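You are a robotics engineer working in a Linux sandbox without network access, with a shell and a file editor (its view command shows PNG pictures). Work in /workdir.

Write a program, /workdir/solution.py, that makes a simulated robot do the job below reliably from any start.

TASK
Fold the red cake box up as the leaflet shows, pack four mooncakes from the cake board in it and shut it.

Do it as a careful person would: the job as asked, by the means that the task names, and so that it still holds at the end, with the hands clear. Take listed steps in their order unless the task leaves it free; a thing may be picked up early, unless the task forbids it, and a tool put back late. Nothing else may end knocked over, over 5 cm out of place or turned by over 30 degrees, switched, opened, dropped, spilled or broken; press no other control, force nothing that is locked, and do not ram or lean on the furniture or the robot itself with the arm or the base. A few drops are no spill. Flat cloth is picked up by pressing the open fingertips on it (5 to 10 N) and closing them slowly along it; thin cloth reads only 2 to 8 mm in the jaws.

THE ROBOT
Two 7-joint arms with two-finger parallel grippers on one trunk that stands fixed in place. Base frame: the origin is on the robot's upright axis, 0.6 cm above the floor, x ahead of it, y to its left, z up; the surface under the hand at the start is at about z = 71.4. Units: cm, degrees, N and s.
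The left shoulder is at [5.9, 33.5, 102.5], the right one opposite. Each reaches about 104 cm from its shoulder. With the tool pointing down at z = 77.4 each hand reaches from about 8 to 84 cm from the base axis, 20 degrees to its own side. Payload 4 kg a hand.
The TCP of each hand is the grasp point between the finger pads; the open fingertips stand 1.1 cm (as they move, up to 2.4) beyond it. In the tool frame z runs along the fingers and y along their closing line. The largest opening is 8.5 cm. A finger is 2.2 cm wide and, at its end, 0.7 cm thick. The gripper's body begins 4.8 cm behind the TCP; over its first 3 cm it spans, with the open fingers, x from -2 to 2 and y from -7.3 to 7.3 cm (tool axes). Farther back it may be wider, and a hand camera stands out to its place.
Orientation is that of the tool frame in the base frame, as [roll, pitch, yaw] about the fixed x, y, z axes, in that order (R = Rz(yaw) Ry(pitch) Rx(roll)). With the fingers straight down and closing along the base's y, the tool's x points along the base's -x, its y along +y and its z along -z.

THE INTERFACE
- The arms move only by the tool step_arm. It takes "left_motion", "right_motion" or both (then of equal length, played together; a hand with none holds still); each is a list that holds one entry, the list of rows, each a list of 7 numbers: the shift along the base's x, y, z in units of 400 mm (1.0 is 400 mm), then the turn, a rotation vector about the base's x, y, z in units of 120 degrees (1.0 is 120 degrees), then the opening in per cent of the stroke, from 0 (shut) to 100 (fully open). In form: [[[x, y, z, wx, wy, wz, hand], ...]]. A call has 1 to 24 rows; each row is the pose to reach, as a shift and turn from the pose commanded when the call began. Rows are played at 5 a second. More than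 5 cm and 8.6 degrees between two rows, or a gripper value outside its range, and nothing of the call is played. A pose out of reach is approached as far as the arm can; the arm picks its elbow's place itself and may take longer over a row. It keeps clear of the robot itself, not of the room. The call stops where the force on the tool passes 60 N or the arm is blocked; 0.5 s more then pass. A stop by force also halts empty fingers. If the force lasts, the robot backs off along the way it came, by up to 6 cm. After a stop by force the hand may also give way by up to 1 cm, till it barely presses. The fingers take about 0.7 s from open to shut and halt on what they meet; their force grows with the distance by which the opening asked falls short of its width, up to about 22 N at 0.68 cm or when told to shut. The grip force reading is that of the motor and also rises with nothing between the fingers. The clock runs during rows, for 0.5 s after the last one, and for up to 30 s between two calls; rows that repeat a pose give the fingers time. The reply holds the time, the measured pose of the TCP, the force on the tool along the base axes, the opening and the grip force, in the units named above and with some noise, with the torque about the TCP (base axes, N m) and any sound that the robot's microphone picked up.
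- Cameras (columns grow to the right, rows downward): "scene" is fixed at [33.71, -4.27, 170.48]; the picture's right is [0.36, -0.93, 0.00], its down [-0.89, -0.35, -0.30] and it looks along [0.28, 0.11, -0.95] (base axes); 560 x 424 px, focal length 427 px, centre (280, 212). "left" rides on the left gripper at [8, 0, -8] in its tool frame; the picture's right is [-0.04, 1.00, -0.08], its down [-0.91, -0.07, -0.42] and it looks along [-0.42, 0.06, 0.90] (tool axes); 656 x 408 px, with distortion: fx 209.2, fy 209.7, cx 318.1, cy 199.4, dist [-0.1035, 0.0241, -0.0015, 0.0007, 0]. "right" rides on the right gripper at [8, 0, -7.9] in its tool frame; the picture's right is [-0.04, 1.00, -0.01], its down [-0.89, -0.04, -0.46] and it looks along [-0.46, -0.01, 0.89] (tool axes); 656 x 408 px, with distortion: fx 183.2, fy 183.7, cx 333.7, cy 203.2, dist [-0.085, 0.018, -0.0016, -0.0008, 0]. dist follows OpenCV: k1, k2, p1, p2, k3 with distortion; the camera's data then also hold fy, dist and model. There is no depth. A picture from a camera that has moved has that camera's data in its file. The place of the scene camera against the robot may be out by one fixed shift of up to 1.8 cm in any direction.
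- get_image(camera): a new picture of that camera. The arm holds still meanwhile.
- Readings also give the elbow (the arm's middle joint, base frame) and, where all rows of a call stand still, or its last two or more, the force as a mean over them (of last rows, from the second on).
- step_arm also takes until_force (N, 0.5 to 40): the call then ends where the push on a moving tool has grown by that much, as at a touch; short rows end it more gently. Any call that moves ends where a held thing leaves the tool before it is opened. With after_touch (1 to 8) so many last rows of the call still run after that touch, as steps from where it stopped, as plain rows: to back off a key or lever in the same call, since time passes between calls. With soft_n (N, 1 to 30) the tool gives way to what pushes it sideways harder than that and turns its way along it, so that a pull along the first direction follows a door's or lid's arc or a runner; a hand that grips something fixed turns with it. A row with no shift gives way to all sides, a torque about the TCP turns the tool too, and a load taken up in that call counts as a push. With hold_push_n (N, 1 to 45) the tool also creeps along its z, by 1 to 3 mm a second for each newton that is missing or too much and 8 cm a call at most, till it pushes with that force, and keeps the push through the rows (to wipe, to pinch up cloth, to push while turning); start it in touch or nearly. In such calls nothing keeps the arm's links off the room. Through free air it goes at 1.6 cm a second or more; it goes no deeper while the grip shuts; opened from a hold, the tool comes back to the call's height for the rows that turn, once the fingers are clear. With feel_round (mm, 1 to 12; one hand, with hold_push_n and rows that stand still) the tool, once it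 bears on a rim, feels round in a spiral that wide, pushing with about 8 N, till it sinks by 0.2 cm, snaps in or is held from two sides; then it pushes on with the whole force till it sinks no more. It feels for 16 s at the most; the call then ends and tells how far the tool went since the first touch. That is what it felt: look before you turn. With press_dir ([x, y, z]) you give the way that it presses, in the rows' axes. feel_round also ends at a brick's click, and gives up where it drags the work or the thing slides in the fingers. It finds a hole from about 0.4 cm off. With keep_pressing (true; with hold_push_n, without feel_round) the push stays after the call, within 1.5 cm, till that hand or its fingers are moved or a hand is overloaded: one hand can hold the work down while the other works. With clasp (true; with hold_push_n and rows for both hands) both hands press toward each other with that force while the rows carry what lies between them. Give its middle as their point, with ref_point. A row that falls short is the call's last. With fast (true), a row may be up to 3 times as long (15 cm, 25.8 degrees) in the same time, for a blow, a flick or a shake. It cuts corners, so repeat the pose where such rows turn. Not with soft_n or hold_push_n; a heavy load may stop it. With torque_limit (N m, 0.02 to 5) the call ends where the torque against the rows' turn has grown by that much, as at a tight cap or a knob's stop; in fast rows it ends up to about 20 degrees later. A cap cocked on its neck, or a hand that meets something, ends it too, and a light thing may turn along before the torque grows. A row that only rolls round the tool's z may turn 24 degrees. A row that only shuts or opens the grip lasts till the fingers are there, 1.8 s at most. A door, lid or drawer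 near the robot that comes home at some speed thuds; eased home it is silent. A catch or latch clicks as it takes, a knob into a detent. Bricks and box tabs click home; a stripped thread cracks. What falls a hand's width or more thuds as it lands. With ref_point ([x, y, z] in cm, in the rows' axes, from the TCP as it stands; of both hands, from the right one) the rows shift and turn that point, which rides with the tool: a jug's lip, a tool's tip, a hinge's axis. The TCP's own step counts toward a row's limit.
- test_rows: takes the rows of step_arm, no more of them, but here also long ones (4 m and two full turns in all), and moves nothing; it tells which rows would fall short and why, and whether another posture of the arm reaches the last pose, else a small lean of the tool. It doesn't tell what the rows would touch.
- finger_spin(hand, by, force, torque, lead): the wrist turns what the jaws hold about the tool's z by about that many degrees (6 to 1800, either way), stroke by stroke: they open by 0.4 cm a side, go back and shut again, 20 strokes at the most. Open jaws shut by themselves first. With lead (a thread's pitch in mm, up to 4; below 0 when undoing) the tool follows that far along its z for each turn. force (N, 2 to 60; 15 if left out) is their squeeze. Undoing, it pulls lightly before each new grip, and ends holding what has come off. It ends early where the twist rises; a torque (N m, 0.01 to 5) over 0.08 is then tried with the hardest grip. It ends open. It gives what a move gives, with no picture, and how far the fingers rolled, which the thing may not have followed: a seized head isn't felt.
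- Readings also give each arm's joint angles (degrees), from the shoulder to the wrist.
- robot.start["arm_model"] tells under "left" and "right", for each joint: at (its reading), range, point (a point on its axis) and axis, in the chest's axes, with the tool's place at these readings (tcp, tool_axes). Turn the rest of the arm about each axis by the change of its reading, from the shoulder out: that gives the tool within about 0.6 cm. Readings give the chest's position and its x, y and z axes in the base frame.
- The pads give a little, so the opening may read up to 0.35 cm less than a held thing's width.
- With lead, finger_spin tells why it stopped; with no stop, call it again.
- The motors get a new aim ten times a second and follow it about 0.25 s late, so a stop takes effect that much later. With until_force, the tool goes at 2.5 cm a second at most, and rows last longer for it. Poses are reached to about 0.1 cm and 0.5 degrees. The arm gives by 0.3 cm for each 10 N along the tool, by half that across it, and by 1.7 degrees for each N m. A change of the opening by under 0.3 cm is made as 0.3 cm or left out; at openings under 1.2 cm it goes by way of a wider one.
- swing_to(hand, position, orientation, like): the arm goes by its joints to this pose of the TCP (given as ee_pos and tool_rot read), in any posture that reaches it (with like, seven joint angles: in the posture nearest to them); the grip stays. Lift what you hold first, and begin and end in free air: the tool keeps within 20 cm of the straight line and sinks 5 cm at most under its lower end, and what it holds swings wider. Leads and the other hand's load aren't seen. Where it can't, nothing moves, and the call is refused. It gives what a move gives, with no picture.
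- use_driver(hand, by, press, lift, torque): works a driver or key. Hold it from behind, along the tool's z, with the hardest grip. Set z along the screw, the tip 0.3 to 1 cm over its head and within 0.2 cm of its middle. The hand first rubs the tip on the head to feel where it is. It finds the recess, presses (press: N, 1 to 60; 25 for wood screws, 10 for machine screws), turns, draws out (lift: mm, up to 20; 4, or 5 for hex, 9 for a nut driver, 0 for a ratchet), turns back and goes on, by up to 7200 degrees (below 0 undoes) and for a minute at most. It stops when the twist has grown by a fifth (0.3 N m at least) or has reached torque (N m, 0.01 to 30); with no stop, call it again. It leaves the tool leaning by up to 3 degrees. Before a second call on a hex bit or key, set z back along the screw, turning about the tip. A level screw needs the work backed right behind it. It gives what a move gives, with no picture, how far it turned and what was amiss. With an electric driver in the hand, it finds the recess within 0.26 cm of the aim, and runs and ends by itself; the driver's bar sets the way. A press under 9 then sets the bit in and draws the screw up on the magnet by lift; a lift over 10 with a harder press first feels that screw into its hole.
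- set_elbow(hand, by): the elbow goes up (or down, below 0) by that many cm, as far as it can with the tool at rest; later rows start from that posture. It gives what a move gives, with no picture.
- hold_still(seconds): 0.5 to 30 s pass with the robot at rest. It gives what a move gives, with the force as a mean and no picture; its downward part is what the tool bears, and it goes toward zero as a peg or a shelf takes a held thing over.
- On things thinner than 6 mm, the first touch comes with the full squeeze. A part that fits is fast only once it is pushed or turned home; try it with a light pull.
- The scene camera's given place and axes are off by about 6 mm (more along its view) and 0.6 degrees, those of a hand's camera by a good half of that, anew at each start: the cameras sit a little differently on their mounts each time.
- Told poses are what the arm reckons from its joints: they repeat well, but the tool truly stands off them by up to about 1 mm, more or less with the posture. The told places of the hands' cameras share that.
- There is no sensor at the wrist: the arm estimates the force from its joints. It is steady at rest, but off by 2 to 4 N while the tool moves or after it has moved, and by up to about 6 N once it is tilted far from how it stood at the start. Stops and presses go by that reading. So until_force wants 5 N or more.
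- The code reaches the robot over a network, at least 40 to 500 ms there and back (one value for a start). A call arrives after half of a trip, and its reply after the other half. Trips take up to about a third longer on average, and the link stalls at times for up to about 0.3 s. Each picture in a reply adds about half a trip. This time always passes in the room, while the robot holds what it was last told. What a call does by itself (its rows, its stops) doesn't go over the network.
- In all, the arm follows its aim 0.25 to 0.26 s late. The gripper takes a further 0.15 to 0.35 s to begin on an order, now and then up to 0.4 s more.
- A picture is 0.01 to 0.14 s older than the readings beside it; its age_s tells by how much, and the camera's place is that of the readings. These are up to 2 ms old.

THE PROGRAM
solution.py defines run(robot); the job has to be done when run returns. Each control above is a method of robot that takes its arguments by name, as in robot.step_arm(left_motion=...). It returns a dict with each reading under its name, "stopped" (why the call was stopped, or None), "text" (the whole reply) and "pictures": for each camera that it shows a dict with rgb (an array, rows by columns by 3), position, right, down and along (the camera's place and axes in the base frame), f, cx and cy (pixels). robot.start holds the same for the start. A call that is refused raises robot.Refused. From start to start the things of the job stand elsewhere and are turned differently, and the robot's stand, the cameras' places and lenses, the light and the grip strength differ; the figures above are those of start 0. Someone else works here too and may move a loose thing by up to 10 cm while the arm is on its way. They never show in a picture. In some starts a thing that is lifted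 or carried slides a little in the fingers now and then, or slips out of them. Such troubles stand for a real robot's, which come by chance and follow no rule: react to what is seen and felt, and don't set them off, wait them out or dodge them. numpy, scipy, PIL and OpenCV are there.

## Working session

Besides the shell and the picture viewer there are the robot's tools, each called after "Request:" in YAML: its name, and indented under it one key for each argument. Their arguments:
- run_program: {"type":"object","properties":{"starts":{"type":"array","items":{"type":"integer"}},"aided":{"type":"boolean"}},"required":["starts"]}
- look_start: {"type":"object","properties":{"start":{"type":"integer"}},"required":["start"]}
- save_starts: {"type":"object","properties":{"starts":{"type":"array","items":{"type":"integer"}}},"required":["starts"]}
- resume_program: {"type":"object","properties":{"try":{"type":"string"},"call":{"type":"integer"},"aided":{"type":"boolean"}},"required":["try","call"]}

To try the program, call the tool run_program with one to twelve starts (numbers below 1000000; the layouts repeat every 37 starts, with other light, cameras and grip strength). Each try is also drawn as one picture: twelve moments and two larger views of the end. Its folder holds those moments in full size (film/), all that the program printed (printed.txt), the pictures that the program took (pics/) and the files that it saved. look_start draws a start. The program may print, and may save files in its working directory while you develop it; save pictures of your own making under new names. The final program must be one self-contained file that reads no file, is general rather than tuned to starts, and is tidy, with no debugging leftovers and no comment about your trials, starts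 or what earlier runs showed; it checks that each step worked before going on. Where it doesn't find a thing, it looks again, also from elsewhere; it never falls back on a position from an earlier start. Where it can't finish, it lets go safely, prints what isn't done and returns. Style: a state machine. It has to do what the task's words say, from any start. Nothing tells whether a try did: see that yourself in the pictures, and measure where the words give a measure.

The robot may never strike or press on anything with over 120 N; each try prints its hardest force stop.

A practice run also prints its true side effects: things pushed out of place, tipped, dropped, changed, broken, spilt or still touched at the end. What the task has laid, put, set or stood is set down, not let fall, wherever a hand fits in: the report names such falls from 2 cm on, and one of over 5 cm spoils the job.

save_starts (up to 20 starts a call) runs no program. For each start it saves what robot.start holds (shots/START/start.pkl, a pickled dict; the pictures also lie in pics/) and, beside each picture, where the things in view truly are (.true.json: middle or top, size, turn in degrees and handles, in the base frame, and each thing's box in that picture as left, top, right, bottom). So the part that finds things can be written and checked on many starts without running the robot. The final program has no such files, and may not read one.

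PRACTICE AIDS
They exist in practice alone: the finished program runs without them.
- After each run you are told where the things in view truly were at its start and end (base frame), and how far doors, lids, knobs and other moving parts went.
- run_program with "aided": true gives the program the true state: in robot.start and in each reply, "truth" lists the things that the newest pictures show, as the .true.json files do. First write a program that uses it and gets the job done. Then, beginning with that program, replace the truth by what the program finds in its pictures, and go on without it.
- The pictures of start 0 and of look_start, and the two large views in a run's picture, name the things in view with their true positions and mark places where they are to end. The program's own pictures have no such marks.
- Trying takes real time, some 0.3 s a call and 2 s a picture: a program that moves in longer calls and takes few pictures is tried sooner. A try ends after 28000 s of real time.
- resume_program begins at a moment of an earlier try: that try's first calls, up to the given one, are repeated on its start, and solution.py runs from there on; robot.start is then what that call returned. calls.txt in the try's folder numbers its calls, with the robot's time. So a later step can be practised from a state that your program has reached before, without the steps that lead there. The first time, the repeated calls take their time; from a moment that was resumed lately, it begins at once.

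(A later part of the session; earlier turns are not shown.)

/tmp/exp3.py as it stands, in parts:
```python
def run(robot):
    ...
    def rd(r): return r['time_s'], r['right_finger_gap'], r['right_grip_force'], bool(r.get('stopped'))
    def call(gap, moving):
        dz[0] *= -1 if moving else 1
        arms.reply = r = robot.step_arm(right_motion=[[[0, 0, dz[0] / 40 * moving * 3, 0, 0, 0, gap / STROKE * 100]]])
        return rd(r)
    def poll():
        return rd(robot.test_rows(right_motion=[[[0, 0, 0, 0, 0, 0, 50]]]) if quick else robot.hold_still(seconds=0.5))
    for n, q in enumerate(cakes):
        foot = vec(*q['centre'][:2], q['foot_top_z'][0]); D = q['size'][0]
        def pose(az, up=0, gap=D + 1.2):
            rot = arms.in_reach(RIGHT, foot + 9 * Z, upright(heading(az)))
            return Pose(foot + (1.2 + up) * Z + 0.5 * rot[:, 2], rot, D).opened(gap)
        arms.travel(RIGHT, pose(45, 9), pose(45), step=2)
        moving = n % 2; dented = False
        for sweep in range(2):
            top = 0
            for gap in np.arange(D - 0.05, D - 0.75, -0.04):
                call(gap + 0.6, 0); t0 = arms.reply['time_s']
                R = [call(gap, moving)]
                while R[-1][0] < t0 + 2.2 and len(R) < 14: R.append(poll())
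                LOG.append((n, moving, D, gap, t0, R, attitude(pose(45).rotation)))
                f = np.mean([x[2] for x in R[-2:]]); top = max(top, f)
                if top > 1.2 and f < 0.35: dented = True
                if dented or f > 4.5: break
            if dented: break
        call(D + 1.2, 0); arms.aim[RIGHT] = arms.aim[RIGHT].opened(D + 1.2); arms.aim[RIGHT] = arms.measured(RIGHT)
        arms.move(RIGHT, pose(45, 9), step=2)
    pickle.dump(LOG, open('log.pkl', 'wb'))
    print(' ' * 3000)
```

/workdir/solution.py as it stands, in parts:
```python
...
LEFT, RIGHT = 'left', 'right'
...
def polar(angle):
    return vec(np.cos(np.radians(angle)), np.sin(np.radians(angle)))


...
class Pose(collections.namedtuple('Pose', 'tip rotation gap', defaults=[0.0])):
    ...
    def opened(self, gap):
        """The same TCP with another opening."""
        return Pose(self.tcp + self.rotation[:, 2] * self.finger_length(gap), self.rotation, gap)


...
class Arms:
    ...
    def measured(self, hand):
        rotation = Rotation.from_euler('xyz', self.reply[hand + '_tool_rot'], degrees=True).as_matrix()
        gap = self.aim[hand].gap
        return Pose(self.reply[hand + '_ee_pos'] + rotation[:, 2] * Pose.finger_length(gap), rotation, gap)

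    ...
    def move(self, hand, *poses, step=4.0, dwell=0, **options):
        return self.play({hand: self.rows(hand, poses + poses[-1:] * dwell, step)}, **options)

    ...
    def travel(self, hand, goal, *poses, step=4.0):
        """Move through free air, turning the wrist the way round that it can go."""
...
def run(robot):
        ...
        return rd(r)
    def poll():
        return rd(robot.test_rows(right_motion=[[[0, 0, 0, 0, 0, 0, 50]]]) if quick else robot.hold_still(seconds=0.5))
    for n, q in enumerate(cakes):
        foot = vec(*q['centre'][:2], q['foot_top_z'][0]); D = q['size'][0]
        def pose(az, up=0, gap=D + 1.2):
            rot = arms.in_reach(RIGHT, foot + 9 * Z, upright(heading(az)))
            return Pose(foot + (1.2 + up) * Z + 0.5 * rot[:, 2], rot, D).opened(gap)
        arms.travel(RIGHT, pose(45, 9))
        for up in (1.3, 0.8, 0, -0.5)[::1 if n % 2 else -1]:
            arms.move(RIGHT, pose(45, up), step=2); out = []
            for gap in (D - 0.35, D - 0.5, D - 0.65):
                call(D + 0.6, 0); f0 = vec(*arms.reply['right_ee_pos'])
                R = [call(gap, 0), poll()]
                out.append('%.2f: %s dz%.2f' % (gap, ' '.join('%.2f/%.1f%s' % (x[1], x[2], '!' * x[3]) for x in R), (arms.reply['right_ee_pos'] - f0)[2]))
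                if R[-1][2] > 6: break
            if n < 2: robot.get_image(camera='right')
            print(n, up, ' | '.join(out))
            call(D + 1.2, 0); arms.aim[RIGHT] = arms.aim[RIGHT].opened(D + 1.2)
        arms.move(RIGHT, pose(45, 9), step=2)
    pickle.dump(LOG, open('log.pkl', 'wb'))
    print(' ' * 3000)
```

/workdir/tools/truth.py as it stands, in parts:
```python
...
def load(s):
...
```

```bash
cd /workdir && for s in 58 52; do grep -v '^ *$' runs/075_start$s/printed.txt | tail -n +2; done; python3 - <<'E'
import cv2,glob,numpy as np
rows=[]
for s in (58,52):
    F=sorted(glob.glob(f'/workdir/runs/075_start{s}/pics/*_right.png'))[2:6]
    rows.append(np.hstack([cv2.resize(cv2.imread(f)[150:370,210:460],None,fx=1.5,fy=1.5,interpolation=cv2.INTER_CUBIC) for f in F]))
cv2.imwrite('/workdir/v/a.png',np.vstack(rows))
E
```

```text
0 -0.5 4.45: 4.48/2.5 4.48/2.2 dz0.03 | 4.30: 4.35/4.1 4.35/4.0 dz0.06 | 4.15: 4.20/4.4 4.20/4.3 dz0.11
0 0 4.45: 4.48/1.0 4.52/0.8 dz0.01 | 4.30: 4.31/1.6 4.31/1.8 dz0.02 | 4.15: 4.20/4.7 4.20/4.6 dz0.17
0 0.8 4.45: 4.48/1.3 4.48/0.3 dz0.00 | 4.30: 4.31/1.9 4.31/2.5 dz0.04 | 4.15: 4.12/4.7 4.12/5.1 dz0.11
0 1.3 4.45: 4.48/0.1 4.48/0.1 dz0.00 | 4.30: 4.31/1.2 4.31/1.7 dz0.01 | 4.15: 4.16/4.3 4.16/4.6 dz0.02
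1 1.3 4.45: 4.41/2.2 4.41/2.4 dz0.04 | 4.30: 4.31/4.5 4.31/4.5 dz0.05 | 4.15: 4.16/5.4 4.16/6.0 dz0.03
1 0.8 4.45: 4.52/0.2 4.52/1.1 dz0.00 | 4.30: 3.48/11.1 4.45/0.3 dz0.13 | 4.15: 4.12/0.0 4.12/0.1 dz0.00
1 0 4.45: 4.52/0.3 4.52/0.1 dz0.00 | 4.30: 4.31/0.1 4.31/0.0 dz0.00 | 4.15: 4.12/0.4 4.12/0.0 dz0.00
1 -0.5 4.45: 4.52/0.1 4.52/0.0 dz0.01 | 4.30: 4.31/0.1 4.31/0.1 dz0.00 | 4.15: 4.20/0.0 4.20/0.1 dz0.00
2 -0.5 4.45: 4.41/3.1 4.41/4.0 dz0.03 | 4.30: 4.35/4.6 4.35/4.0 dz0.06 | 4.15: 4.24/4.9 4.24/4.7 dz0.07
2 0 4.45: 4.52/1.4 4.52/0.7 dz0.01 | 4.30: 4.35/2.1 4.35/1.6 dz0.03 | 4.15: 4.20/4.6 4.20/4.7 dz0.05
2 0.8 4.45: 4.52/1.0 4.52/0.9 dz0.03 | 4.30: 4.35/1.2 4.35/2.3 dz0.05 | 4.15: 4.20/5.1 4.20/4.9 dz0.09
2 1.3 4.45: 4.48/0.0 4.52/0.1 dz-0.01 | 4.30: 4.31/1.8 4.31/1.9 dz0.03 | 4.15: 4.20/4.4 4.20/4.2 dz0.04
3 1.3 4.45: 4.52/1.5 4.52/1.9 dz0.02 | 4.30: 4.41/4.4 4.41/5.3 dz-0.03 | 4.15: 4.24/4.6 4.24/5.0 dz-0.03
3 0.8 4.45: 3.95/37.5 4.56/0.0 dz0.11 | 4.30: 4.35/0.0 4.35/0.1 dz0.00 | 4.15: 4.16/0.0 4.16/0.1 dz0.00
3 0 4.45: 4.45/0.1 4.45/0.4 dz0.01 | 4.30: 4.35/0.1 4.35/0.4 dz0.00 | 4.15: 4.16/0.4 4.16/0.6 dz0.01
3 -0.5 4.45: 4.45/0.0 4.45/0.0 dz0.00 | 4.30: 4.35/0.2 4.35/0.3 dz0.00 | 4.15: 4.16/0.1 4.16/0.0 dz0.00
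0 -0.5 4.45: 4.63/12.0 4.63/12.7 dz0.04
0 0 4.45: 4.63/10.8 4.63/11.4 dz0.03
0 0.8 4.45: 4.68/11.1 4.68/10.7 dz0.04
0 1.3 4.45: 4.63/10.8 4.63/11.3 dz-0.01
1 1.3 4.45: 4.63/11.2 4.63/11.1 dz0.00
1 0.8 4.45: 4.63/11.6 4.63/12.0 dz0.04
1 0 4.45: 4.45/0.0 4.47/0.0 dz0.07 | 4.30: 4.32/1.8 4.32/1.5 dz0.00 | 4.15: 4.24/7.0 4.24/7.5 dz0.02
1 -0.5 4.45: 4.47/0.3 4.47/0.1 dz0.00 | 4.30: 4.32/1.3 4.32/1.4 dz0.00 | 4.15: 4.24/7.1 4.24/7.7 dz0.01
2 -0.5 4.45: 4.68/10.6 4.68/10.4 dz0.06
2 0 4.45: 4.52/35.6 4.47/3.6 dz0.08 | 4.30: 4.45/8.8 4.45/8.6 dz-0.07
2 0.8 4.45: 4.52/2.5 4.52/2.8 dz0.02 | 4.30: 4.45/8.3 4.45/7.6 dz0.02
2 1.3 4.45: 4.52/1.0 4.52/1.3 dz0.01 | 4.30: 4.45/6.9 4.45/6.8 dz0.00
3 1.3 4.45: 4.55/24.7 4.55/1.1 dz0.00 | 4.30: 4.39/3.5 4.39/3.7 dz0.00 | 4.15: 4.32/9.6 4.32/9.3 dz0.00
3 0.8 4.45: 4.45/0.7 4.45/0.9 dz0.00 | 4.30: 4.39/3.2 4.39/3.7 dz0.01 | 4.15: 4.32/8.3 4.32/8.4 dz0.02
3 0 4.45: 4.47/0.1 4.47/0.0 dz0.00 | 4.30: 4.32/10.7 4.32/10.2 dz0.05
3 -0.5 4.45: 4.45/1.0 4.45/0.8 dz-0.01 | 4.30: 4.29/11.1 4.29/11.3 dz0.03
```

View /workdir/v/a.png

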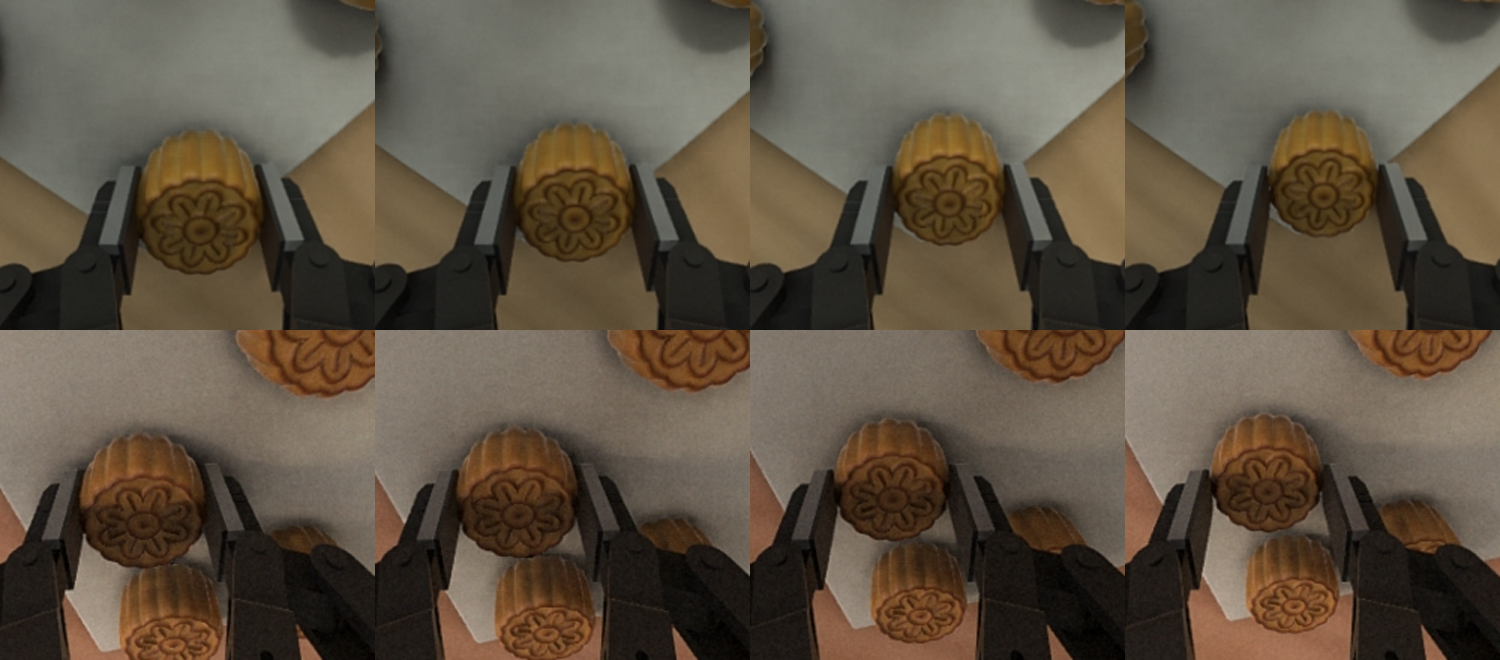

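```bash
cd /workdir && python3 - <<'E'
import glob,numpy as np,pickle
out={}
for d in sorted(glob.glob('runs/0[5-7]*_start*')):
    L=[l.split() for l in open(d+'/calls.txt')]
    dt=[float(b[1])-float(a[1]) for a,b in zip(L,L[1:]) if len(b)>3 and b[3]=='get_image' and a[3]=='get_image']
    if len(dt)>3: out[int(d.split('start')[1])]=round(float(np.mean(dt)),2)
print(sorted(out.items(),key=lambda x:x[1]))
for d in sorted(glob.glob('runs/074_*/log.pkl')):
    L=pickle.load(open(d,'rb'))
    for mv in (0,1): print(d[5:16],mv,np.percentile([l[5][0][0]-l[4] for l in L if l[1]==mv],[0,25,50,75,100]).round(1),np.percentile([l[5][1][0]-l[5][0][0] for l in L if len(l[5])>1],[0,50,100]).round(1))
E
```

```text
[(28, 0.09), (43, 0.09), (5, 0.09), (0, 0.11), (12, 0.11), (57, 0.11), (2, 0.12), (25, 0.12), (7, 0.13), (29, 0.14), (52, 0.15), (50, 0.17), (3, 0.19), (58, 0.2), (51, 0.21), (59, 0.23), (31, 0.24), (33, 0.25), (10, 0.27), (32, 0.28), (4, 0.28), (16, 0.34), (54, 0.38), (11, 0.4), (6, 0.41), (45, 0.41), (1, 0.46), (26, 0.51), (55, 0.51), (9, 0.56), (35, 0.58), (21, 0.6), (36, 0.62), (8, 0.65)]
074_start52 0 [1.  1.  1.2 1.2 1.4] [1.  1.1 1.1]
074_start52 1 [1.2 1.2 1.3 1.3 1.3] [1.  1.1 1.1]
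074_start55 0 [1.2 1.3 1.4 1.5 2.2] [1.3 1.3 1.4]
074_start55 1 [1.5 1.5 1.5 1.6 1.7] [1.3 1.3 1.4]
074_start58 0 [1.  1.1 1.2 1.2 1.9] [1.1 1.1 1.2]
074_start58 1 [1.3 1.3 1.3 1.3 1.7] [1.1 1.1 1.2]
```

```bash
cd /workdir && python3 - <<'E'
s=open('/tmp/exp3.py').read()
a=s.index("        arms.travel(RIGHT, pose(45, 9), pose(45), step=2)"); b=s.index("    pickle.dump")
s=s[:a]+'''        arms.travel(RIGHT, pose(45, 9))
        for up in (9, 0):
            arms.move(RIGHT, pose(45, up), step=2)
            for k in range(6):
                gap = D - 0.3
                call(gap + 0.6, 0); poll(); t0 = arms.reply['time_s']
                R = [call(gap, 0)]
                while R[-1][0] < t0 + 1.75 or abs(R[-1][1] - R[-2][1]) > 0.06: R.append(rd(robot.get_image(camera='scene')))
                LOG.append((n, up, D, gap, t0, R))
            call(D + 1.2, 0); arms.aim[RIGHT] = arms.aim[RIGHT].opened(D + 1.2)
        arms.move(RIGHT, pose(45, 9), step=2)
        pickle.dump(LOG, open('log.pkl', 'wb'))
'''+s[b:]
open('/tmp/exp5.py','w').write(s)
E
cat src/p[0-7]_*.py /tmp/exp5.py > solution.py
```

```text
(no output)
```

Request:
run_program:
  starts: [43,28]
  aided: true

```text
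start 43: the program crashed; ended at 18 s after 11 calls; force stops 0; side effects: none; picture: runs/076_start43/film.png
truly, at the start (base frame, cm): red cake box middle [41.6, 7.5, 73.0], turned -85.0 degrees; mooncake middle [47.8, -14.3, 75.3], turned -154.0 degrees; red cake box inside top [41.7, 7.5, 73.2], turned -85.0 degrees; mooncake middle [45.4, -22.1, 75.3], turned 77.0 degrees; mooncake middle [54.1, -25.5, 75.3], turned -159.0 degrees; mooncake middle [56.1, -18.9, 75.3], turned -130.0 degrees; cake board middle [51.4, -20.3, 73.5], turned -97.0 degrees; red cake box left back ear middle [51.0, 18.1, 73.0], turned to 0.0 degrees (shut 90.0, open 0.0); red cake box back wall middle [51.9, 8.4, 73.0], turned to -0.0 degrees (shut 90.0, open 0.0); red cake box left lid wing middle [61.2, 18.0, 73.0], turned to 0.0 degrees (shut 90.0, open 0.0); red cake box left side middle [40.8, 17.3, 73.0], turned to 0.0 degrees (shut 90.0, open 0.0); red cake box lid middle [61.6, 9.2, 73.0], turned to 0.0 degrees (shut 90.0, open 0.0); red cake box right back ear middle [52.6, -1.4, 73.0], turned to 0.0 degrees (shut 90.0, open 0.0); red cake box right lid wing middle [62.7, 0.4, 73.0], turned to 0.0 degrees (shut 90.0, open 0.0); red cake box lid flap middle [70.9, 10.0, 73.0], turned to 0.0 degrees (shut 90.0, open 0.0); red cake box right side middle [42.4, -2.3, 73.0], turned to 0.0 degrees (shut 90.0, open 0.0)
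truly, at the end (base frame, cm): red cake box middle [41.6, 7.5, 73.0], turned -85.0 degrees; mooncake middle [47.8, -14.3, 75.3], turned -154.0 degrees; red cake box inside top [41.7, 7.5, 73.2], turned -85.0 degrees; mooncake middle [45.4, -22.1, 75.3], turned 77.0 degrees; mooncake middle [54.1, -25.5, 75.3], turned -159.0 degrees; mooncake middle [56.1, -18.9, 75.3], turned -130.0 degrees; cake board middle [51.4, -20.3, 73.5], turned -97.0 degrees; red cake box right side middle [42.4, -2.3, 73.0], turned to 0.0 degrees (shut 90.0, open 0.0); red cake box right back ear middle [52.6, -1.4, 73.0], turned to 0.0 degrees (shut 90.0, open 0.0); red cake box right front ear middle [31.9, -3.1, 73.0], turned to -0.0 degrees (shut 90.0, open 0.0); red cake box right lid wing middle [62.7, 0.4, 73.0], turned to 0.0 degrees (shut 90.0, open 0.0); red cake box back wall middle [51.9, 8.4, 73.0], turned to -0.0 degrees (shut 90.0, open 0.0); red cake box front wall middle [31.3, 6.7, 73.0], turned to -0.0 degrees (shut 90.0, open 0.0); red cake box lid middle [61.6, 9.2, 73.0], turned to 0.0 degrees (shut 90.0, open 0.0); red cake box wall top middle [28.8, 6.4, 73.0], turned to -0.0 degrees (shut 90.0, open 0.0); red cake box inner wall middle [26.4, 6.2, 73.0], turned to 0.0 degrees (shut 90.0, open 0.0)
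truly, parts that move: red cake box left back ear turns from 90 (shut) to 0 (open) degrees: 0 at the start, 0 to 0 on the way, 0 at the end; red cake box back wall turns from 90 (shut) to 0 (open) degrees: -0 at the start, -0 to -0 on the way, -0 at the end; red cake box left lid wing turns from 90 (shut) to 0 (open) degrees: 0 at the start, 0 to 0 on the way, 0 at the end; red cake box left side turns from 90 (shut) to 0 (open) degrees: 0 at the start, 0 to 0 on the way, 0 at the end; red cake box lid turns from 90 (shut) to 0 (open) degrees: 0 at the start, 0 to 0 on the way, 0 at the end; red cake box right back ear turns from 90 (shut) to 0 (open) degrees: 0 at the start, 0 to 0 on the way, 0 at the end; red cake box right lid wing turns from 90 (shut) to 0 (open) degrees: 0 at the start, 0 to 0 on the way, 0 at the end; red cake box lid flap turns from 90 (shut) to 0 (open) degrees: 0 at the start, 0 to 0 on the way, 0 at the end
False ['stopped', 'text', 'every row is in reach', 'truth', 'pictures']
Traceback (most recent call last):
  File "solution.py", line 1480, in run
    while R[-1][0] < t0 + 1.75 or abs(R[-1][1] - R[-2][1]) > 0.06: R.append(rd(robot.get_image(camera='scene')))
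                                                 ~^^^^
IndexError: list index out of range

start 28: the program crashed; ended at 32 s after 11 calls; force stops 0; side effects: none; picture: runs/076_start28/film.png
truly, at the start (base frame, cm): red cake box middle [51.5, 1.8, 72.8], turned -86.0 degrees; mooncake middle [60.7, -31.4, 75.1], turned -106.0 degrees; red cake box inside top [51.7, 1.8, 72.9], turned -86.0 degrees; mooncake middle [54.0, -24.4, 75.1], turned -71.0 degrees; mooncake middle [48.8, -30.4, 75.1], turned -142.0 degrees; mooncake middle [54.9, -34.4, 75.1], turned -161.0 degrees; red cake box front wall middle [41.2, 1.1, 72.8], turned to -0.0 degrees (shut 90.0, open 0.0); red cake box left front ear middle [40.3, 10.8, 72.8], turned to -0.0 degrees (shut 90.0, open 0.0); red cake box left side middle [50.8, 11.6, 72.8], turned to 0.0 degrees (shut 90.0, open 0.0); red cake box wall top middle [38.7, 0.9, 72.8], turned to 0.0 degrees (shut 90.0, open 0.0); red cake box inner wall middle [36.3, 0.7, 72.8], turned to 0.0 degrees (shut 90.0, open 0.0); red cake box right front ear middle [41.7, -8.7, 72.8], turned to -0.0 degrees (shut 90.0, open 0.0); red cake box right side middle [52.2, -8.0, 72.8], turned to 0.0 degrees (shut 90.0, open 0.0); red cake box left back ear middle [61.0, 12.3, 72.8], turned to 0.0 degrees (shut 90.0, open 0.0); red cake box back wall middle [61.8, 2.5, 72.8], turned to -0.0 degrees (shut 90.0, open 0.0); red cake box right back ear middle [62.4, -7.3, 72.8], turned to 0.0 degrees (shut 90.0, open 0.0)
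truly, at the end (base frame, cm): red cake box middle [51.5, 1.8, 72.8], turned -86.0 degrees; mooncake middle [60.7, -31.4, 75.1], turned -106.0 degrees; red cake box inside top [51.7, 1.8, 72.9], turned -86.0 degrees; mooncake middle [54.0, -24.4, 75.1], turned -71.0 degrees; mooncake middle [48.8, -30.4, 75.1], turned -142.0 degrees; mooncake middle [54.9, -34.4, 75.1], turned -161.0 degrees; cake board middle [55.2, -29.5, 73.3], turned -149.0 degrees; red cake box right back ear middle [62.4, -7.3, 72.8], turned to 0.0 degrees (shut 90.0, open 0.0); red cake box right side middle [52.2, -8.0, 72.8], turned to 0.0 degrees (shut 90.0, open 0.0); red cake box right lid wing middle [72.5, -5.6, 72.8], turned to 0.0 degrees (shut 90.0, open 0.0); red cake box right front ear middle [41.7, -8.7, 72.8], turned to -0.0 degrees (shut 90.0, open 0.0); red cake box back wall middle [61.8, 2.5, 72.8], turned to -0.0 degrees (shut 90.0, open 0.0); red cake box lid middle [71.6, 3.2, 72.8], turned to 0.0 degrees (shut 90.0, open 0.0); red cake box front wall middle [41.2, 1.1, 72.8], turned to -0.0 degrees (shut 90.0, open 0.0); red cake box left side middle [50.8, 11.6, 72.8], turned to 0.0 degrees (shut 90.0, open 0.0); red cake box wall top middle [38.7, 0.9, 72.8], turned to 0.0 degrees (shut 90.0, open 0.0)
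truly, parts that move: red cake box front wall turns from 90 (shut) to 0 (open) degrees: -0 at the start, -0 to -0 on the way, -0 at the end; red cake box left front ear turns from 90 (shut) to 0 (open) degrees: -0 at the start, -0 to -0 on the way, -0 at the end; red cake box left side turns from 90 (shut) to 0 (open) degrees: 0 at the start, 0 to 0 on the way, 0 at the end; red cake box wall top turns from 90 (shut) to 0 (open) degrees: 0 at the start, 0 to 0 on the way, 0 at the end; red cake box inner wall turns from 90 (shut) to 0 (open) degrees: 0 at the start, 0 to 0 on the way, 0 at the end; red cake box right front ear turns from 90 (shut) to 0 (open) degrees: -0 at the start, -0 to -0 on the way, -0 at the end; red cake box right side turns from 90 (shut) to 0 (open) degrees: 0 at the start, 0 to 0 on the way, 0 at the end; red cake box left back ear turns from 90 (shut) to 0 (open) degrees: 0 at the start, 0 to 0 on the way, 0 at the end
False ['stopped', 'text', 'every row is in reach', 'truth', 'pictures']
Traceback (most recent call last):
  File "solution.py", line 1480, in run
    while R[-1][0] < t0 + 1.75 or abs(R[-1][1] - R[-2][1]) > 0.06: R.append(rd(robot.get_image(camera='scene')))
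                                                 ~^^^^
IndexError: list index out of range
```

```bash
cd /workdir && python3 - <<'E'
import pickle,glob,numpy as np
for d in sorted(glob.glob('runs/076_*/log.pkl')):
    L=pickle.load(open(d,'rb')); print('##',d,len(L)); calm={0:[],9:[]}
    for n,up,D,gap,t0,R in L:
        g=np.array([x[1] for x in R])-gap
        if np.ptp(g)>.06 or any(x[3] for x in R): print(n,up,' '.join('%.1fs%+.0f/%.0f%s'%(x[0]-t0,(x[1]-gap)*100,x[2],'!'*x[3]) for x in R))
        else: calm[up].append('%.1fs%+.0f/%.1f'%(R[0][0]-t0,g.mean()*100,np.mean([x[2] for x in R])))
    for k in calm: print(k,*calm[k])
E
```

```text
(no output)
```

```bash
cd /workdir && tail -4 runs/076_start43/calls.txt runs/076_start28/calls.txt | cut -c1-60; sed -i 's/while R\[-1\]\[0\] < t0 + 1.75 or/while len(R) < 4 or R[-1][0] < t0 + 1.75 or/' /tmp/exp5.py; cat src/p[0-7]_*.py /tmp/exp5.py > solution.py
```

```text
tail: option used in invalid context -- 4
```

Request:
run_program:
  starts: [43,28]
  aided: true

```text
start 43: the program crashed; ended at 18 s after 12 calls; force stops 0; side effects: none; picture: runs/077_start43/film.png
truly, at the start (base frame, cm): red cake box middle [41.6, 7.5, 73.0], turned -85.0 degrees; mooncake middle [47.8, -14.3, 75.3], turned -154.0 degrees; red cake box inside top [41.7, 7.5, 73.2], turned -85.0 degrees; mooncake middle [45.4, -22.1, 75.3], turned 77.0 degrees; mooncake middle [54.1, -25.5, 75.3], turned -159.0 degrees; mooncake middle [56.1, -18.9, 75.3], turned -130.0 degrees; cake board middle [51.4, -20.3, 73.5], turned -97.0 degrees; red cake box left back ear middle [51.0, 18.1, 73.0], turned to 0.0 degrees (shut 90.0, open 0.0); red cake box back wall middle [51.9, 8.4, 73.0], turned to -0.0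 degrees (shut 90.0, open 0.0); red cake box left lid wing middle [61.2, 18.0, 73.0], turned to 0.0 degrees (shut 90.0, open 0.0); red cake box left side middle [40.8, 17.3, 73.0], turned to 0.0 degrees (shut 90.0, open 0.0); red cake box lid middle [61.6, 9.2, 73.0], turned to 0.0 degrees (shut 90.0, open 0.0); red cake box right back ear middle [52.6, -1.4, 73.0], turned to 0.0 degrees (shut 90.0, open 0.0); red cake box right lid wing middle [62.7, 0.4, 73.0], turned to 0.0 degrees (shut 90.0, open 0.0); red cake box lid flap middle [70.9, 10.0, 73.0], turned to 0.0 degrees (shut 90.0, open 0.0); red cake box right side middle [42.4, -2.3, 73.0], turned to 0.0 degrees (shut 90.0, open 0.0)
truly, at the end (base frame, cm): red cake box middle [41.6, 7.5, 73.0], turned -85.0 degrees; mooncake middle [47.8, -14.3, 75.3], turned -154.0 degrees; red cake box inside top [41.7, 7.5, 73.2], turned -85.0 degrees; mooncake middle [45.4, -22.1, 75.3], turned 77.0 degrees; mooncake middle [54.1, -25.5, 75.3], turned -159.0 degrees; mooncake middle [56.1, -18.9, 75.3], turned -130.0 degrees; cake board middle [51.4, -20.3, 73.5], turned -97.0 degrees; red cake box right side middle [42.4, -2.3, 73.0], turned to 0.0 degrees (shut 90.0, open 0.0); red cake box right back ear middle [52.6, -1.4, 73.0], turned to 0.0 degrees (shut 90.0, open 0.0); red cake box right front ear middle [31.9, -3.1, 73.0], turned to -0.0 degrees (shut 90.0, open 0.0); red cake box right lid wing middle [62.7, 0.4, 73.0], turned to 0.0 degrees (shut 90.0, open 0.0); red cake box back wall middle [51.9, 8.4, 73.0], turned to -0.0 degrees (shut 90.0, open 0.0); red cake box front wall middle [31.3, 6.7, 73.0], turned to -0.0 degrees (shut 90.0, open 0.0); red cake box lid middle [61.6, 9.2, 73.0], turned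 to 0.0 degrees (shut 90.0, open 0.0); red cake box wall top middle [28.8, 6.4, 73.0], turned to -0.0 degrees (shut 90.0, open 0.0); red cake box inner wall middle [26.4, 6.2, 73.0], turned to 0.0 degrees (shut 90.0, open 0.0)
truly, parts that move: red cake box left back ear turns from 90 (shut) to 0 (open) degrees: 0 at the start, 0 to 0 on the way, 0 at the end; red cake box back wall turns from 90 (shut) to 0 (open) degrees: -0 at the start, -0 to -0 on the way, -0 at the end; red cake box left lid wing turns from 90 (shut) to 0 (open) degrees: 0 at the start, 0 to 0 on the way, 0 at the end; red cake box left side turns from 90 (shut) to 0 (open) degrees: 0 at the start, 0 to 0 on the way, 0 at the end; red cake box lid turns from 90 (shut) to 0 (open) degrees: 0 at the start, 0 to 0 on the way, 0 at the end; red cake box right back ear turns from 90 (shut) to 0 (open) degrees: 0 at the start, 0 to 0 on the way, 0 at the end; red cake box right lid wing turns from 90 (shut) to 0 (open) degrees: 0 at the start, 0 to 0 on the way, 0 at the end; red cake box lid flap turns from 90 (shut) to 0 (open) degrees: 0 at the start, 0 to 0 on the way, 0 at the end
False ['stopped', 'text', 'every row is in reach', 'truth', 'pictures']
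Traceback (most recent call last):
  File "solution.py", line 1480, in run
    while len(R) < 4 or R[-1][0] < t0 + 1.75 or abs(R[-1][1] - R[-2][1]) > 0.06: R.append(rd(robot.get_image(camera='scene')))
                                                                                          ~~^^^^^^^^^^^^^^^^^^^^^^^^^^^^^^^^^
  File "solution.py", line 1461, in rd
    def rd(r): return r['time_s'], r['right_finger_gap'], r['right_grip_force'], bool(r.get('stopped'))
                      ~^^^^^^^^^^
KeyError: 'time_s'

start 28: the program crashed; ended at 32 s after 12 calls; force stops 0; side effects: none; picture: runs/077_start28/film.png
truly, at the start (base frame, cm): red cake box middle [51.5, 1.8, 72.8], turned -86.0 degrees; mooncake middle [60.7, -31.4, 75.1], turned -106.0 degrees; red cake box inside top [51.7, 1.8, 72.9], turned -86.0 degrees; mooncake middle [54.0, -24.4, 75.1], turned -71.0 degrees; mooncake middle [48.8, -30.4, 75.1], turned -142.0 degrees; mooncake middle [54.9, -34.4, 75.1], turned -161.0 degrees; red cake box front wall middle [41.2, 1.1, 72.8], turned to -0.0 degrees (shut 90.0, open 0.0); red cake box left front ear middle [40.3, 10.8, 72.8], turned to -0.0 degrees (shut 90.0, open 0.0); red cake box left side middle [50.8, 11.6, 72.8], turned to 0.0 degrees (shut 90.0, open 0.0); red cake box wall top middle [38.7, 0.9, 72.8], turned to 0.0 degrees (shut 90.0, open 0.0); red cake box inner wall middle [36.3, 0.7, 72.8], turned to 0.0 degrees (shut 90.0, open 0.0); red cake box right front ear middle [41.7, -8.7, 72.8], turned to -0.0 degrees (shut 90.0, open 0.0); red cake box right side middle [52.2, -8.0, 72.8], turned to 0.0 degrees (shut 90.0, open 0.0); red cake box left back ear middle [61.0, 12.3, 72.8], turned to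 0.0 degrees (shut 90.0, open 0.0); red cake box back wall middle [61.8, 2.5, 72.8], turned to -0.0 degrees (shut 90.0, open 0.0); red cake box right back ear middle [62.4, -7.3, 72.8], turned to 0.0 degrees (shut 90.0, open 0.0)
truly, at the end (base frame, cm): red cake box middle [51.5, 1.8, 72.8], turned -86.0 degrees; mooncake middle [60.7, -31.4, 75.1], turned -106.0 degrees; red cake box inside top [51.7, 1.8, 72.9], turned -86.0 degrees; mooncake middle [54.0, -24.4, 75.1], turned -71.0 degrees; mooncake middle [48.8, -30.4, 75.1], turned -142.0 degrees; mooncake middle [54.9, -34.4, 75.1], turned -161.0 degrees; cake board middle [55.2, -29.5, 73.3], turned -149.0 degrees; red cake box right back ear middle [62.4, -7.3, 72.8], turned to 0.0 degrees (shut 90.0, open 0.0); red cake box right side middle [52.2, -8.0, 72.8], turned to 0.0 degrees (shut 90.0, open 0.0); red cake box right lid wing middle [72.5, -5.6, 72.8], turned to 0.0 degrees (shut 90.0, open 0.0); red cake box right front ear middle [41.7, -8.7, 72.8], turned to -0.0 degrees (shut 90.0, open 0.0); red cake box back wall middle [61.8, 2.5, 72.8], turned to -0.0 degrees (shut 90.0, open 0.0); red cake box lid middle [71.6, 3.2, 72.8], turned to 0.0 degrees (shut 90.0, open 0.0); red cake box front wall middle [41.2, 1.1, 72.8], turned to -0.0 degrees (shut 90.0, open 0.0); red cake box left side middle [50.8, 11.6, 72.8], turned to 0.0 degrees (shut 90.0, open 0.0); red cake box wall top middle [38.7, 0.9, 72.8], turned to 0.0 degrees (shut 90.0, open 0.0)
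truly, parts that move: red cake box front wall turns from 90 (shut) to 0 (open) degrees: -0 at the start, -0 to -0 on the way, -0 at the end; red cake box left front ear turns from 90 (shut) to 0 (open) degrees: -0 at the start, -0 to -0 on the way, -0 at the end; red cake box left side turns from 90 (shut) to 0 (open) degrees: 0 at the start, 0 to 0 on the way, 0 at the end; red cake box wall top turns from 90 (shut) to 0 (open) degrees: 0 at the start, 0 to 0 on the way, 0 at the end; red cake box inner wall turns from 90 (shut) to 0 (open) degrees: 0 at the start, 0 to 0 on the way, 0 at the end; red cake box right front ear turns from 90 (shut) to 0 (open) degrees: -0 at the start, -0 to -0 on the way, -0 at the end; red cake box right side turns from 90 (shut) to 0 (open) degrees: 0 at the start, 0 to 0 on the way, 0 at the end; red cake box left back ear turns from 90 (shut) to 0 (open) degrees: 0 at the start, 0 to 0 on the way, 0 at the end
False ['stopped', 'text', 'every row is in reach', 'truth', 'pictures']
Traceback (most recent call last):
  File "solution.py", line 1480, in run
    while len(R) < 4 or R[-1][0] < t0 + 1.75 or abs(R[-1][1] - R[-2][1]) > 0.06: R.append(rd(robot.get_image(camera='scene')))
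                                                                                          ~~^^^^^^^^^^^^^^^^^^^^^^^^^^^^^^^^^
  File "solution.py", line 1461, in rd
    def rd(r): return r['time_s'], r['right_finger_gap'], r['right_grip_force'], bool(r.get('stopped'))
                      ~^^^^^^^^^^
KeyError: 'time_s'
```

```bash
cd /workdir && cat > tools/polls2.py <<'E'
import pickle,glob,sys,numpy as np
for d in sorted(glob.glob(f'runs/{sys.argv[1]}_*/log.pkl')):
    L=pickle.load(open(d,'rb')); print('##',d,len(L)); calm={0:[],9:[]}
    for n,up,D,gap,t0,R in L:
        g=np.array([x[1] for x in R])-gap
        if np.ptp(g)>.06 or any(x[3] for x in R): print(n,up,' '.join('%.1fs%+.0f/%.0f%s'%(x[0]-t0,(x[1]-gap)*100,x[2],'!'*x[3]) for x in R))
        else: calm[up].append('%.1fs%+.0f/%.1f'%(R[0][0]-t0,g.mean()*100,np.mean([x[2] for x in R])))
    for k in calm: print(k,*calm[k])
E
python3 tools/polls2.py 077
```

```text
(no output)
```

```bash
cd /workdir && for r in 077_start43 077_start28; do tail -n 6 runs/$r/calls.txt | cut -c1-40 | paste -s; done; python3 - <<'E'
s=open('/tmp/exp5.py').read()
import re
a=s.index("                while len(R)"); b=s.index("                LOG.append")
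s=s[:a]+'''                P = [robot.get_image(camera='right')['pictures']['right'] for _ in range(5)]
                R += [poll(), [(p.get('age_s'), np.asarray(p['rgb'])[170:350, 230:430].copy()) for p in P]]
'''+s[b:]
open('/tmp/exp5.py','w').write(s)
E
cat src/p[0-7]_*.py /tmp/exp5.py > solution.py; python3 -m py_compile solution.py
```

```text
7 13.7 s step_arm	8 14.5 s step_arm	9 15.6 s step_arm	10 16.7 s hold_still	11 17.8 s step_arm	12 17.9 s get_image
7 28.4 s step_arm	8 29.1 s step_arm	9 30.3 s step_arm	10 31.4 s hold_still	11 32.3 s step_arm	12 32.4 s get_image
```

Request:
run_program:
  starts: [43,28]
  aided: true

```text
start 43: the program ran to its end; ended at 274 s after 462 calls; force stops 0; side effects: mooncake broken; mooncake broken; mooncake broken; picture: runs/078_start43/film.png
truly, at the start (base frame, cm): red cake box middle [41.6, 7.5, 73.0], turned -85.0 degrees; mooncake middle [47.8, -14.3, 75.3], turned -154.0 degrees; red cake box inside top [41.7, 7.5, 73.2], turned -85.0 degrees; mooncake middle [45.4, -22.1, 75.3], turned 77.0 degrees; mooncake middle [54.1, -25.5, 75.3], turned -159.0 degrees; mooncake middle [56.1, -18.9, 75.3], turned -130.0 degrees; cake board middle [51.4, -20.3, 73.5], turned -97.0 degrees; red cake box left back ear middle [51.0, 18.1, 73.0], turned to 0.0 degrees (shut 90.0, open 0.0); red cake box back wall middle [51.9, 8.4, 73.0], turned to -0.0 degrees (shut 90.0, open 0.0); red cake box left lid wing middle [61.2, 18.0, 73.0], turned to 0.0 degrees (shut 90.0, open 0.0); red cake box left side middle [40.8, 17.3, 73.0], turned to 0.0 degrees (shut 90.0, open 0.0); red cake box lid middle [61.6, 9.2, 73.0], turned to 0.0 degrees (shut 90.0, open 0.0); red cake box right back ear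 middle [52.6, -1.4, 73.0], turned to 0.0 degrees (shut 90.0, open 0.0); red cake box right lid wing middle [62.7, 0.4, 73.0], turned to 0.0 degrees (shut 90.0, open 0.0); red cake box lid flap middle [70.9, 10.0, 73.0], turned to 0.0 degrees (shut 90.0, open 0.0); red cake box right side middle [42.4, -2.3, 73.0], turned to 0.0 degrees (shut 90.0, open 0.0)
truly, at the end (base frame, cm): red cake box middle [41.6, 7.5, 73.0], turned -85.0 degrees; mooncake middle [47.8, -14.3, 75.3], turned -154.0 degrees; red cake box inside top [41.7, 7.5, 73.2], turned -85.0 degrees; mooncake middle [45.4, -22.0, 75.3], turned 78.0 degrees; mooncake middle [54.1, -25.5, 75.3], turned -159.0 degrees; mooncake middle [56.1, -18.9, 75.3], turned -129.0 degrees; cake board middle [51.4, -20.3, 73.5], turned -97.0 degrees; red cake box right back ear middle [52.6, -1.4, 73.0], turned to 0.0 degrees (shut 90.0, open 0.0); red cake box right lid wing middle [62.7, 0.4, 73.0], turned to 0.0 degrees (shut 90.0, open 0.0); red cake box right side middle [42.4, -2.3, 73.0], turned to 0.0 degrees (shut 90.0, open 0.0); red cake box back wall middle [51.9, 8.4, 73.0], turned to -0.0 degrees (shut 90.0, open 0.0); red cake box lid middle [61.6, 9.2, 73.0], turned to 0.0 degrees (shut 90.0, open 0.0); red cake box right front ear middle [31.9, -3.1, 73.0], turned to -0.0 degrees (shut 90.0, open 0.0); red cake box lid flap middle [70.9, 10.0, 73.0], turned to 0.0 degrees (shut 90.0, open 0.0); cake box leaflet middle [89.9, -7.2, 86.1], turned -96.0 degrees; red cake box left back ear middle [51.0, 18.1, 73.0], turned to 0.0 degrees (shut 90.0, open 0.0)
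truly, parts that move: red cake box left back ear turns from 90 (shut) to 0 (open) degrees: 0 at the start, 0 to 0 on the way, 0 at the end; red cake box back wall turns from 90 (shut) to 0 (open) degrees: -0 at the start, -0 to -0 on the way, -0 at the end; red cake box left lid wing turns from 90 (shut) to 0 (open) degrees: 0 at the start, 0 to 0 on the way, 0 at the end; red cake box left side turns from 90 (shut) to 0 (open) degrees: 0 at the start, 0 to 0 on the way, 0 at the end; red cake box lid turns from 90 (shut) to 0 (open) degrees: 0 at the start, 0 to 0 on the way, 0 at the end; red cake box right back ear turns from 90 (shut) to 0 (open) degrees: 0 at the start, 0 to 0 on the way, 0 at the end; red cake box right lid wing turns from 90 (shut) to 0 (open) degrees: 0 at the start, 0 to 0 on the way, 0 at the end; red cake box lid flap turns from 90 (shut) to 0 (open) degrees: 0 at the start, 0 to 0 on the way, 0 at the end

start 28: the program ran to its end; ended at 290 s after 462 calls; force stops 0; side effects: mooncake broken; picture: runs/078_start28/film.png
truly, at the start (base frame, cm): red cake box middle [51.5, 1.8, 72.8], turned -86.0 degrees; mooncake middle [60.7, -31.4, 75.1], turned -106.0 degrees; red cake box inside top [51.7, 1.8, 72.9], turned -86.0 degrees; mooncake middle [54.0, -24.4, 75.1], turned -71.0 degrees; mooncake middle [48.8, -30.4, 75.1], turned -142.0 degrees; mooncake middle [54.9, -34.4, 75.1], turned -161.0 degrees; red cake box front wall middle [41.2, 1.1, 72.8], turned to -0.0 degrees (shut 90.0, open 0.0); red cake box left front ear middle [40.3, 10.8, 72.8], turned to -0.0 degrees (shut 90.0, open 0.0); red cake box left side middle [50.8, 11.6, 72.8], turned to 0.0 degrees (shut 90.0, open 0.0); red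 cake box wall top middle [38.7, 0.9, 72.8], turned to 0.0 degrees (shut 90.0, open 0.0); red cake box inner wall middle [36.3, 0.7, 72.8], turned to 0.0 degrees (shut 90.0, open 0.0); red cake box right front ear middle [41.7, -8.7, 72.8], turned to -0.0 degrees (shut 90.0, open 0.0); red cake box right side middle [52.2, -8.0, 72.8], turned to 0.0 degrees (shut 90.0, open 0.0); red cake box left back ear middle [61.0, 12.3, 72.8], turned to 0.0 degrees (shut 90.0, open 0.0); red cake box back wall middle [61.8, 2.5, 72.8], turned to -0.0 degrees (shut 90.0, open 0.0); red cake box right back ear middle [62.4, -7.3, 72.8], turned to 0.0 degrees (shut 90.0, open 0.0)
truly, at the end (base frame, cm): red cake box middle [51.5, 1.8, 72.8], turned -86.0 degrees; mooncake middle [61.3, -29.7, 75.1], turned -109.0 degrees; red cake box inside top [51.7, 1.8, 72.9], turned -86.0 degrees; mooncake middle [54.1, -24.4, 75.1], turned -72.0 degrees; mooncake middle [48.8, -30.4, 75.1], turned -142.0 degrees; mooncake middle [55.0, -34.4, 75.1], turned -161.0 degrees; cake board middle [55.2, -29.5, 73.3], turned -149.0 degrees; red cake box right side middle [52.2, -8.0, 72.8], turned to 0.0 degrees (shut 90.0, open 0.0); red cake box right back ear middle [62.4, -7.3, 72.8], turned to 0.0 degrees (shut 90.0, open 0.0); red cake box right front ear middle [41.7, -8.7, 72.8], turned to -0.0 degrees (shut 90.0, open 0.0); red cake box right lid wing middle [72.5, -5.6, 72.8], turned to 0.0 degrees (shut 90.0, open 0.0); red cake box back wall middle [61.8, 2.5, 72.8], turned to -0.0 degrees (shut 90.0, open 0.0); red cake box front wall middle [41.2, 1.1, 72.8], turned to -0.0 degrees (shut 90.0, open 0.0); red cake box wall top middle [38.7, 0.9, 72.8], turned to 0.0 degrees (shut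 90.0, open 0.0); red cake box left side middle [50.8, 11.6, 72.8], turned to 0.0 degrees (shut 90.0, open 0.0); red cake box inner wall middle [36.3, 0.7, 72.8], turned to 0.0 degrees (shut 90.0, open 0.0)
truly, parts that move: red cake box front wall turns from 90 (shut) to 0 (open) degrees: -0 at the start, -0 to -0 on the way, -0 at the end; red cake box left front ear turns from 90 (shut) to 0 (open) degrees: -0 at the start, -0 to -0 on the way, -0 at the end; red cake box left side turns from 90 (shut) to 0 (open) degrees: 0 at the start, 0 to 0 on the way, 0 at the end; red cake box wall top turns from 90 (shut) to 0 (open) degrees: 0 at the start, 0 to 0 on the way, 0 at the end; red cake box inner wall turns from 90 (shut) to 0 (open) degrees: 0 at the start, 0 to 0 on the way, 0 at the end; red cake box right front ear turns from 90 (shut) to 0 (open) degrees: -0 at the start, -0 to -0 on the way, -0 at the end; red cake box right side turns from 90 (shut) to 0 (open) degrees: 0 at the start, 0 to 0 on the way, 0 at the end; red cake box left back ear turns from 90 (shut) to 0 (open) degrees: 0 at the start, 0 to 0 on the way, 0 at the end
```

```bash
cd /workdir && cat > tools/polls2.py <<'E'
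import pickle,glob,sys,numpy as np
from scipy import ndimage
def width(im):
    g=im.astype(float); rows=g[120:150].mean(0); c=ndimage.gaussian_filter1d(np.log(rows[:,0]+6)-np.log(rows[:,2]+6),1)
    return c
def shift(a,b):
    # half-gap change in px from correlation of the outer finger regions
    out=[]
    for sl,sg in((slice(8,50),-1),(slice(150,192),1)):
        A=a[110:178].astype(float).mean(-1);B=b[110:178].astype(float).mean(-1)
        S=np.arange(-8,8.01,.25); e=[np.abs(ndimage.shift(A,(0,s),order=1,mode='nearest')-B)[:,sl].mean() for s in S]; out.append(sg*S[np.argmin(e)])
    return sum(out)
for d in sorted(glob.glob(f'runs/{sys.argv[1]}_*/log.pkl')):
    L=pickle.load(open(d,'rb')); print('##',d,len(L)); last=None; line=''
    for n,up,D,gap,t0,R in L:
        a,b,P=R; s=[shift(P[-1][1],p[1]) for p in P[:-1]]
        if (n,up)!=last: print(line); line=f'{n} {up}: '; last=(n,up)
        if abs(a[1]-b[1])>.06 or a[3] or np.abs(s).max()>1: line+='{%.1fs%+.0f/%.0f%s>%+.0f/%.1f %s} '%(a[0]-t0,(a[1]-gap)*100,a[2],'!'*a[3],(b[1]-gap)*100,b[2],' '.join('%.0f'%x for x in s))
        else: line+='%.1fs%+.0f/%.1f '%(a[0]-t0,(a[1]-gap)*100,(a[2]+b[2])/2)
    print(line)
E
python3 tools/polls2.py 078
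```

```text
## runs/078_start28/log.pkl 48

0 9: 2.0s+6/0.1 2.2s+6/0.0 2.2s+6/0.1 2.2s+6/0.1 2.2s+6/0.1 2.2s+6/0.1 
0 0: 2.0s+3/2.5 2.0s+15/0.5 2.2s+18/1.2 2.2s+15/1.1 2.2s+15/1.4 2.2s+9/1.3 
1 9: 2.2s+6/0.1 2.0s+6/0.1 2.2s+6/0.1 2.2s+6/0.1 2.2s+6/0.2 2.2s+6/0.1 
1 0: 2.4s+6/8.8 2.0s+9/5.3 2.0s+9/6.3 2.0s+6/7.8 2.2s+9/5.1 2.0s+9/6.0 
2 9: 2.2s+6/0.1 2.3s+6/0.1 2.0s+6/0.0 2.2s+6/0.1 2.2s+6/0.1 2.2s+6/0.0 
2 0: 2.2s-2/10.0 {2.0s-11/29>+6/0.0 6 4 -0 -4} 2.2s+6/0.1 2.2s+6/0.1 2.2s+6/0.0 2.2s+6/0.0 
3 9: 2.2s+6/0.1 2.2s+6/0.2 2.3s+6/0.1 2.3s+6/0.0 2.0s+6/0.2 2.2s+6/0.0 
3 0: 2.4s+6/9.1 2.2s+9/5.8 {2.9s+3/0!>+3/0.1 0 0 0 0} 2.2s+3/0.1 2.0s+3/0.0 2.1s+3/0.1 
## runs/078_start43/log.pkl 48

0 9: 2.2s-1/0.1 2.3s-1/0.1 2.2s-1/0.1 2.2s-1/0.1 2.2s-1/0.1 2.2s-1/0.1 
0 0: 2.2s+5/1.7 {2.8s-5/0!>-5/0.1 0 0 0 0} 2.2s-5/0.1 2.2s-5/0.1 2.2s-5/0.1 2.2s-5/0.1 
1 9: 2.0s-5/0.0 2.0s-5/0.1 2.2s-5/0.1 2.0s-5/0.1 2.2s-5/0.1 2.4s-5/0.1 
1 0: 2.0s-1/1.2 2.2s+5/1.0 {2.8s+5/0!>+5/0.0 0 0 0 -0} 2.2s+5/0.1 2.2s+5/0.1 2.2s+5/0.1 
2 9: 2.2s+5/0.1 2.0s+5/0.1 2.2s+5/0.1 2.0s+5/0.1 2.2s+5/0.1 2.2s+5/0.1 
2 0: 2.4s-5/2.7 2.2s-8/3.5 2.0s+5/1.4 2.2s-1/2.4 2.4s-5/2.6 2.4s-5/3.3 
3 9: 2.0s-1/0.1 2.2s-1/0.0 2.0s-1/0.1 2.2s-1/0.1 2.0s-1/0.0 2.2s-1/0.1 
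3 0: 2.0s+5/1.3 {2.8s+9/0!>+5/0.0 0 0 0 0} 2.2s+5/0.1 2.0s+5/0.1 2.0s+5/0.0 2.0s+5/0.1 
```

```bash
cd /workdir && python3 - <<'E'
import pickle
print([sorted({(l[0],l[2]) for l in pickle.load(open(f'runs/078_start{s}/log.pkl','rb'))}) for s in (43,28)])
s=open('/tmp/exp3.py').read()
a=s.index("        arms.travel(RIGHT, pose(45, 9), pose(45), step=2)"); b=s.index("    pickle.dump")
s=s[:a]+'''        az = max(range(-45, 136, 10), key=lambda a: min(np.linalg.norm(foot[:2] + sg * 3.7 * polar(a + 90) - o['centre'][:2]) for sg in (-1, 1) for o in cakes if o is not q) - abs(a - 45) / 200)
        arms.travel(RIGHT, pose(az, 9), pose(az), step=2)
        print('cake', n, D)
        def reading(gap, k=2):
            R = [call(gap, 0)] + [poll() for _ in range(k)]; f = np.mean([x[2] for x in R[1:]] + [R[0][2]] * int(abs(R[0][1] - R[1][1]) < .06))
            odd = '{%.2f/%.0f%s}' % (R[0][1], R[0][2], '!' * R[0][3]) if abs(R[0][1] - R[1][1]) > .06 or R[0][3] else ''
            return f, '%02.0f%+.0f/%.1f%s' % (gap % 1 * 100, (R[-1][1] - gap) * 100, f, odd)
        def search():
            out = []
            for gap in np.arange(D + 0.1, D - 0.5, -0.03):
                call(gap + 0.5, 0); f, t = reading(gap); out.append(t)
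                if f > 0.5: break
            print(' search', *out); return gap
        if n == 3:
            for k in range(6):
                try: arms.reply = r = robot.finger_spin(hand='right', by=6 if k < 3 else -12, force=4, **({} if k < 3 else {'lead': -1}))
                except robot.Refused as e: print(e); break
                print(' spin', r['time_s'], r['right_finger_gap'], r['right_grip_force'], r['right_ee_pos'], [l for l in r['text'].split('\\n') if not l.startswith(('left_', 'right_', 'chest', 'time'))])
                arms.aim[RIGHT] = arms.measured(RIGHT); arms.move(RIGHT, pose(az), step=1)
            search()
        else:
            gap = search(); out = []
            for k in range(12):
                call(gap + 0.5, 0); a = reading(gap, 1); b = reading(gap - 0.31, 1); out.append(a[1][2:] + '>' + b[1][2:])
                if b[0] < 0.5: break
            print(' two', *out)
        call(D + 1.2, 0); arms.aim[RIGHT] = arms.aim[RIGHT].opened(D + 1.2); arms.aim[RIGHT] = arms.measured(RIGHT)
        arms.move(RIGHT, pose(az, 9), step=2)
'''+s[b:]
open('/tmp/exp6.py','w').write(s)
E
cat src/p[0-7]_*.py /tmp/exp6.py > solution.py; python3 -m py_compile solution.py
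```

```text
[[(0, 4.9), (1, 4.9), (2, 4.9), (3, 4.9)], [(0, 5.4), (1, 5.4), (2, 5.4), (3, 5.4)]]
```

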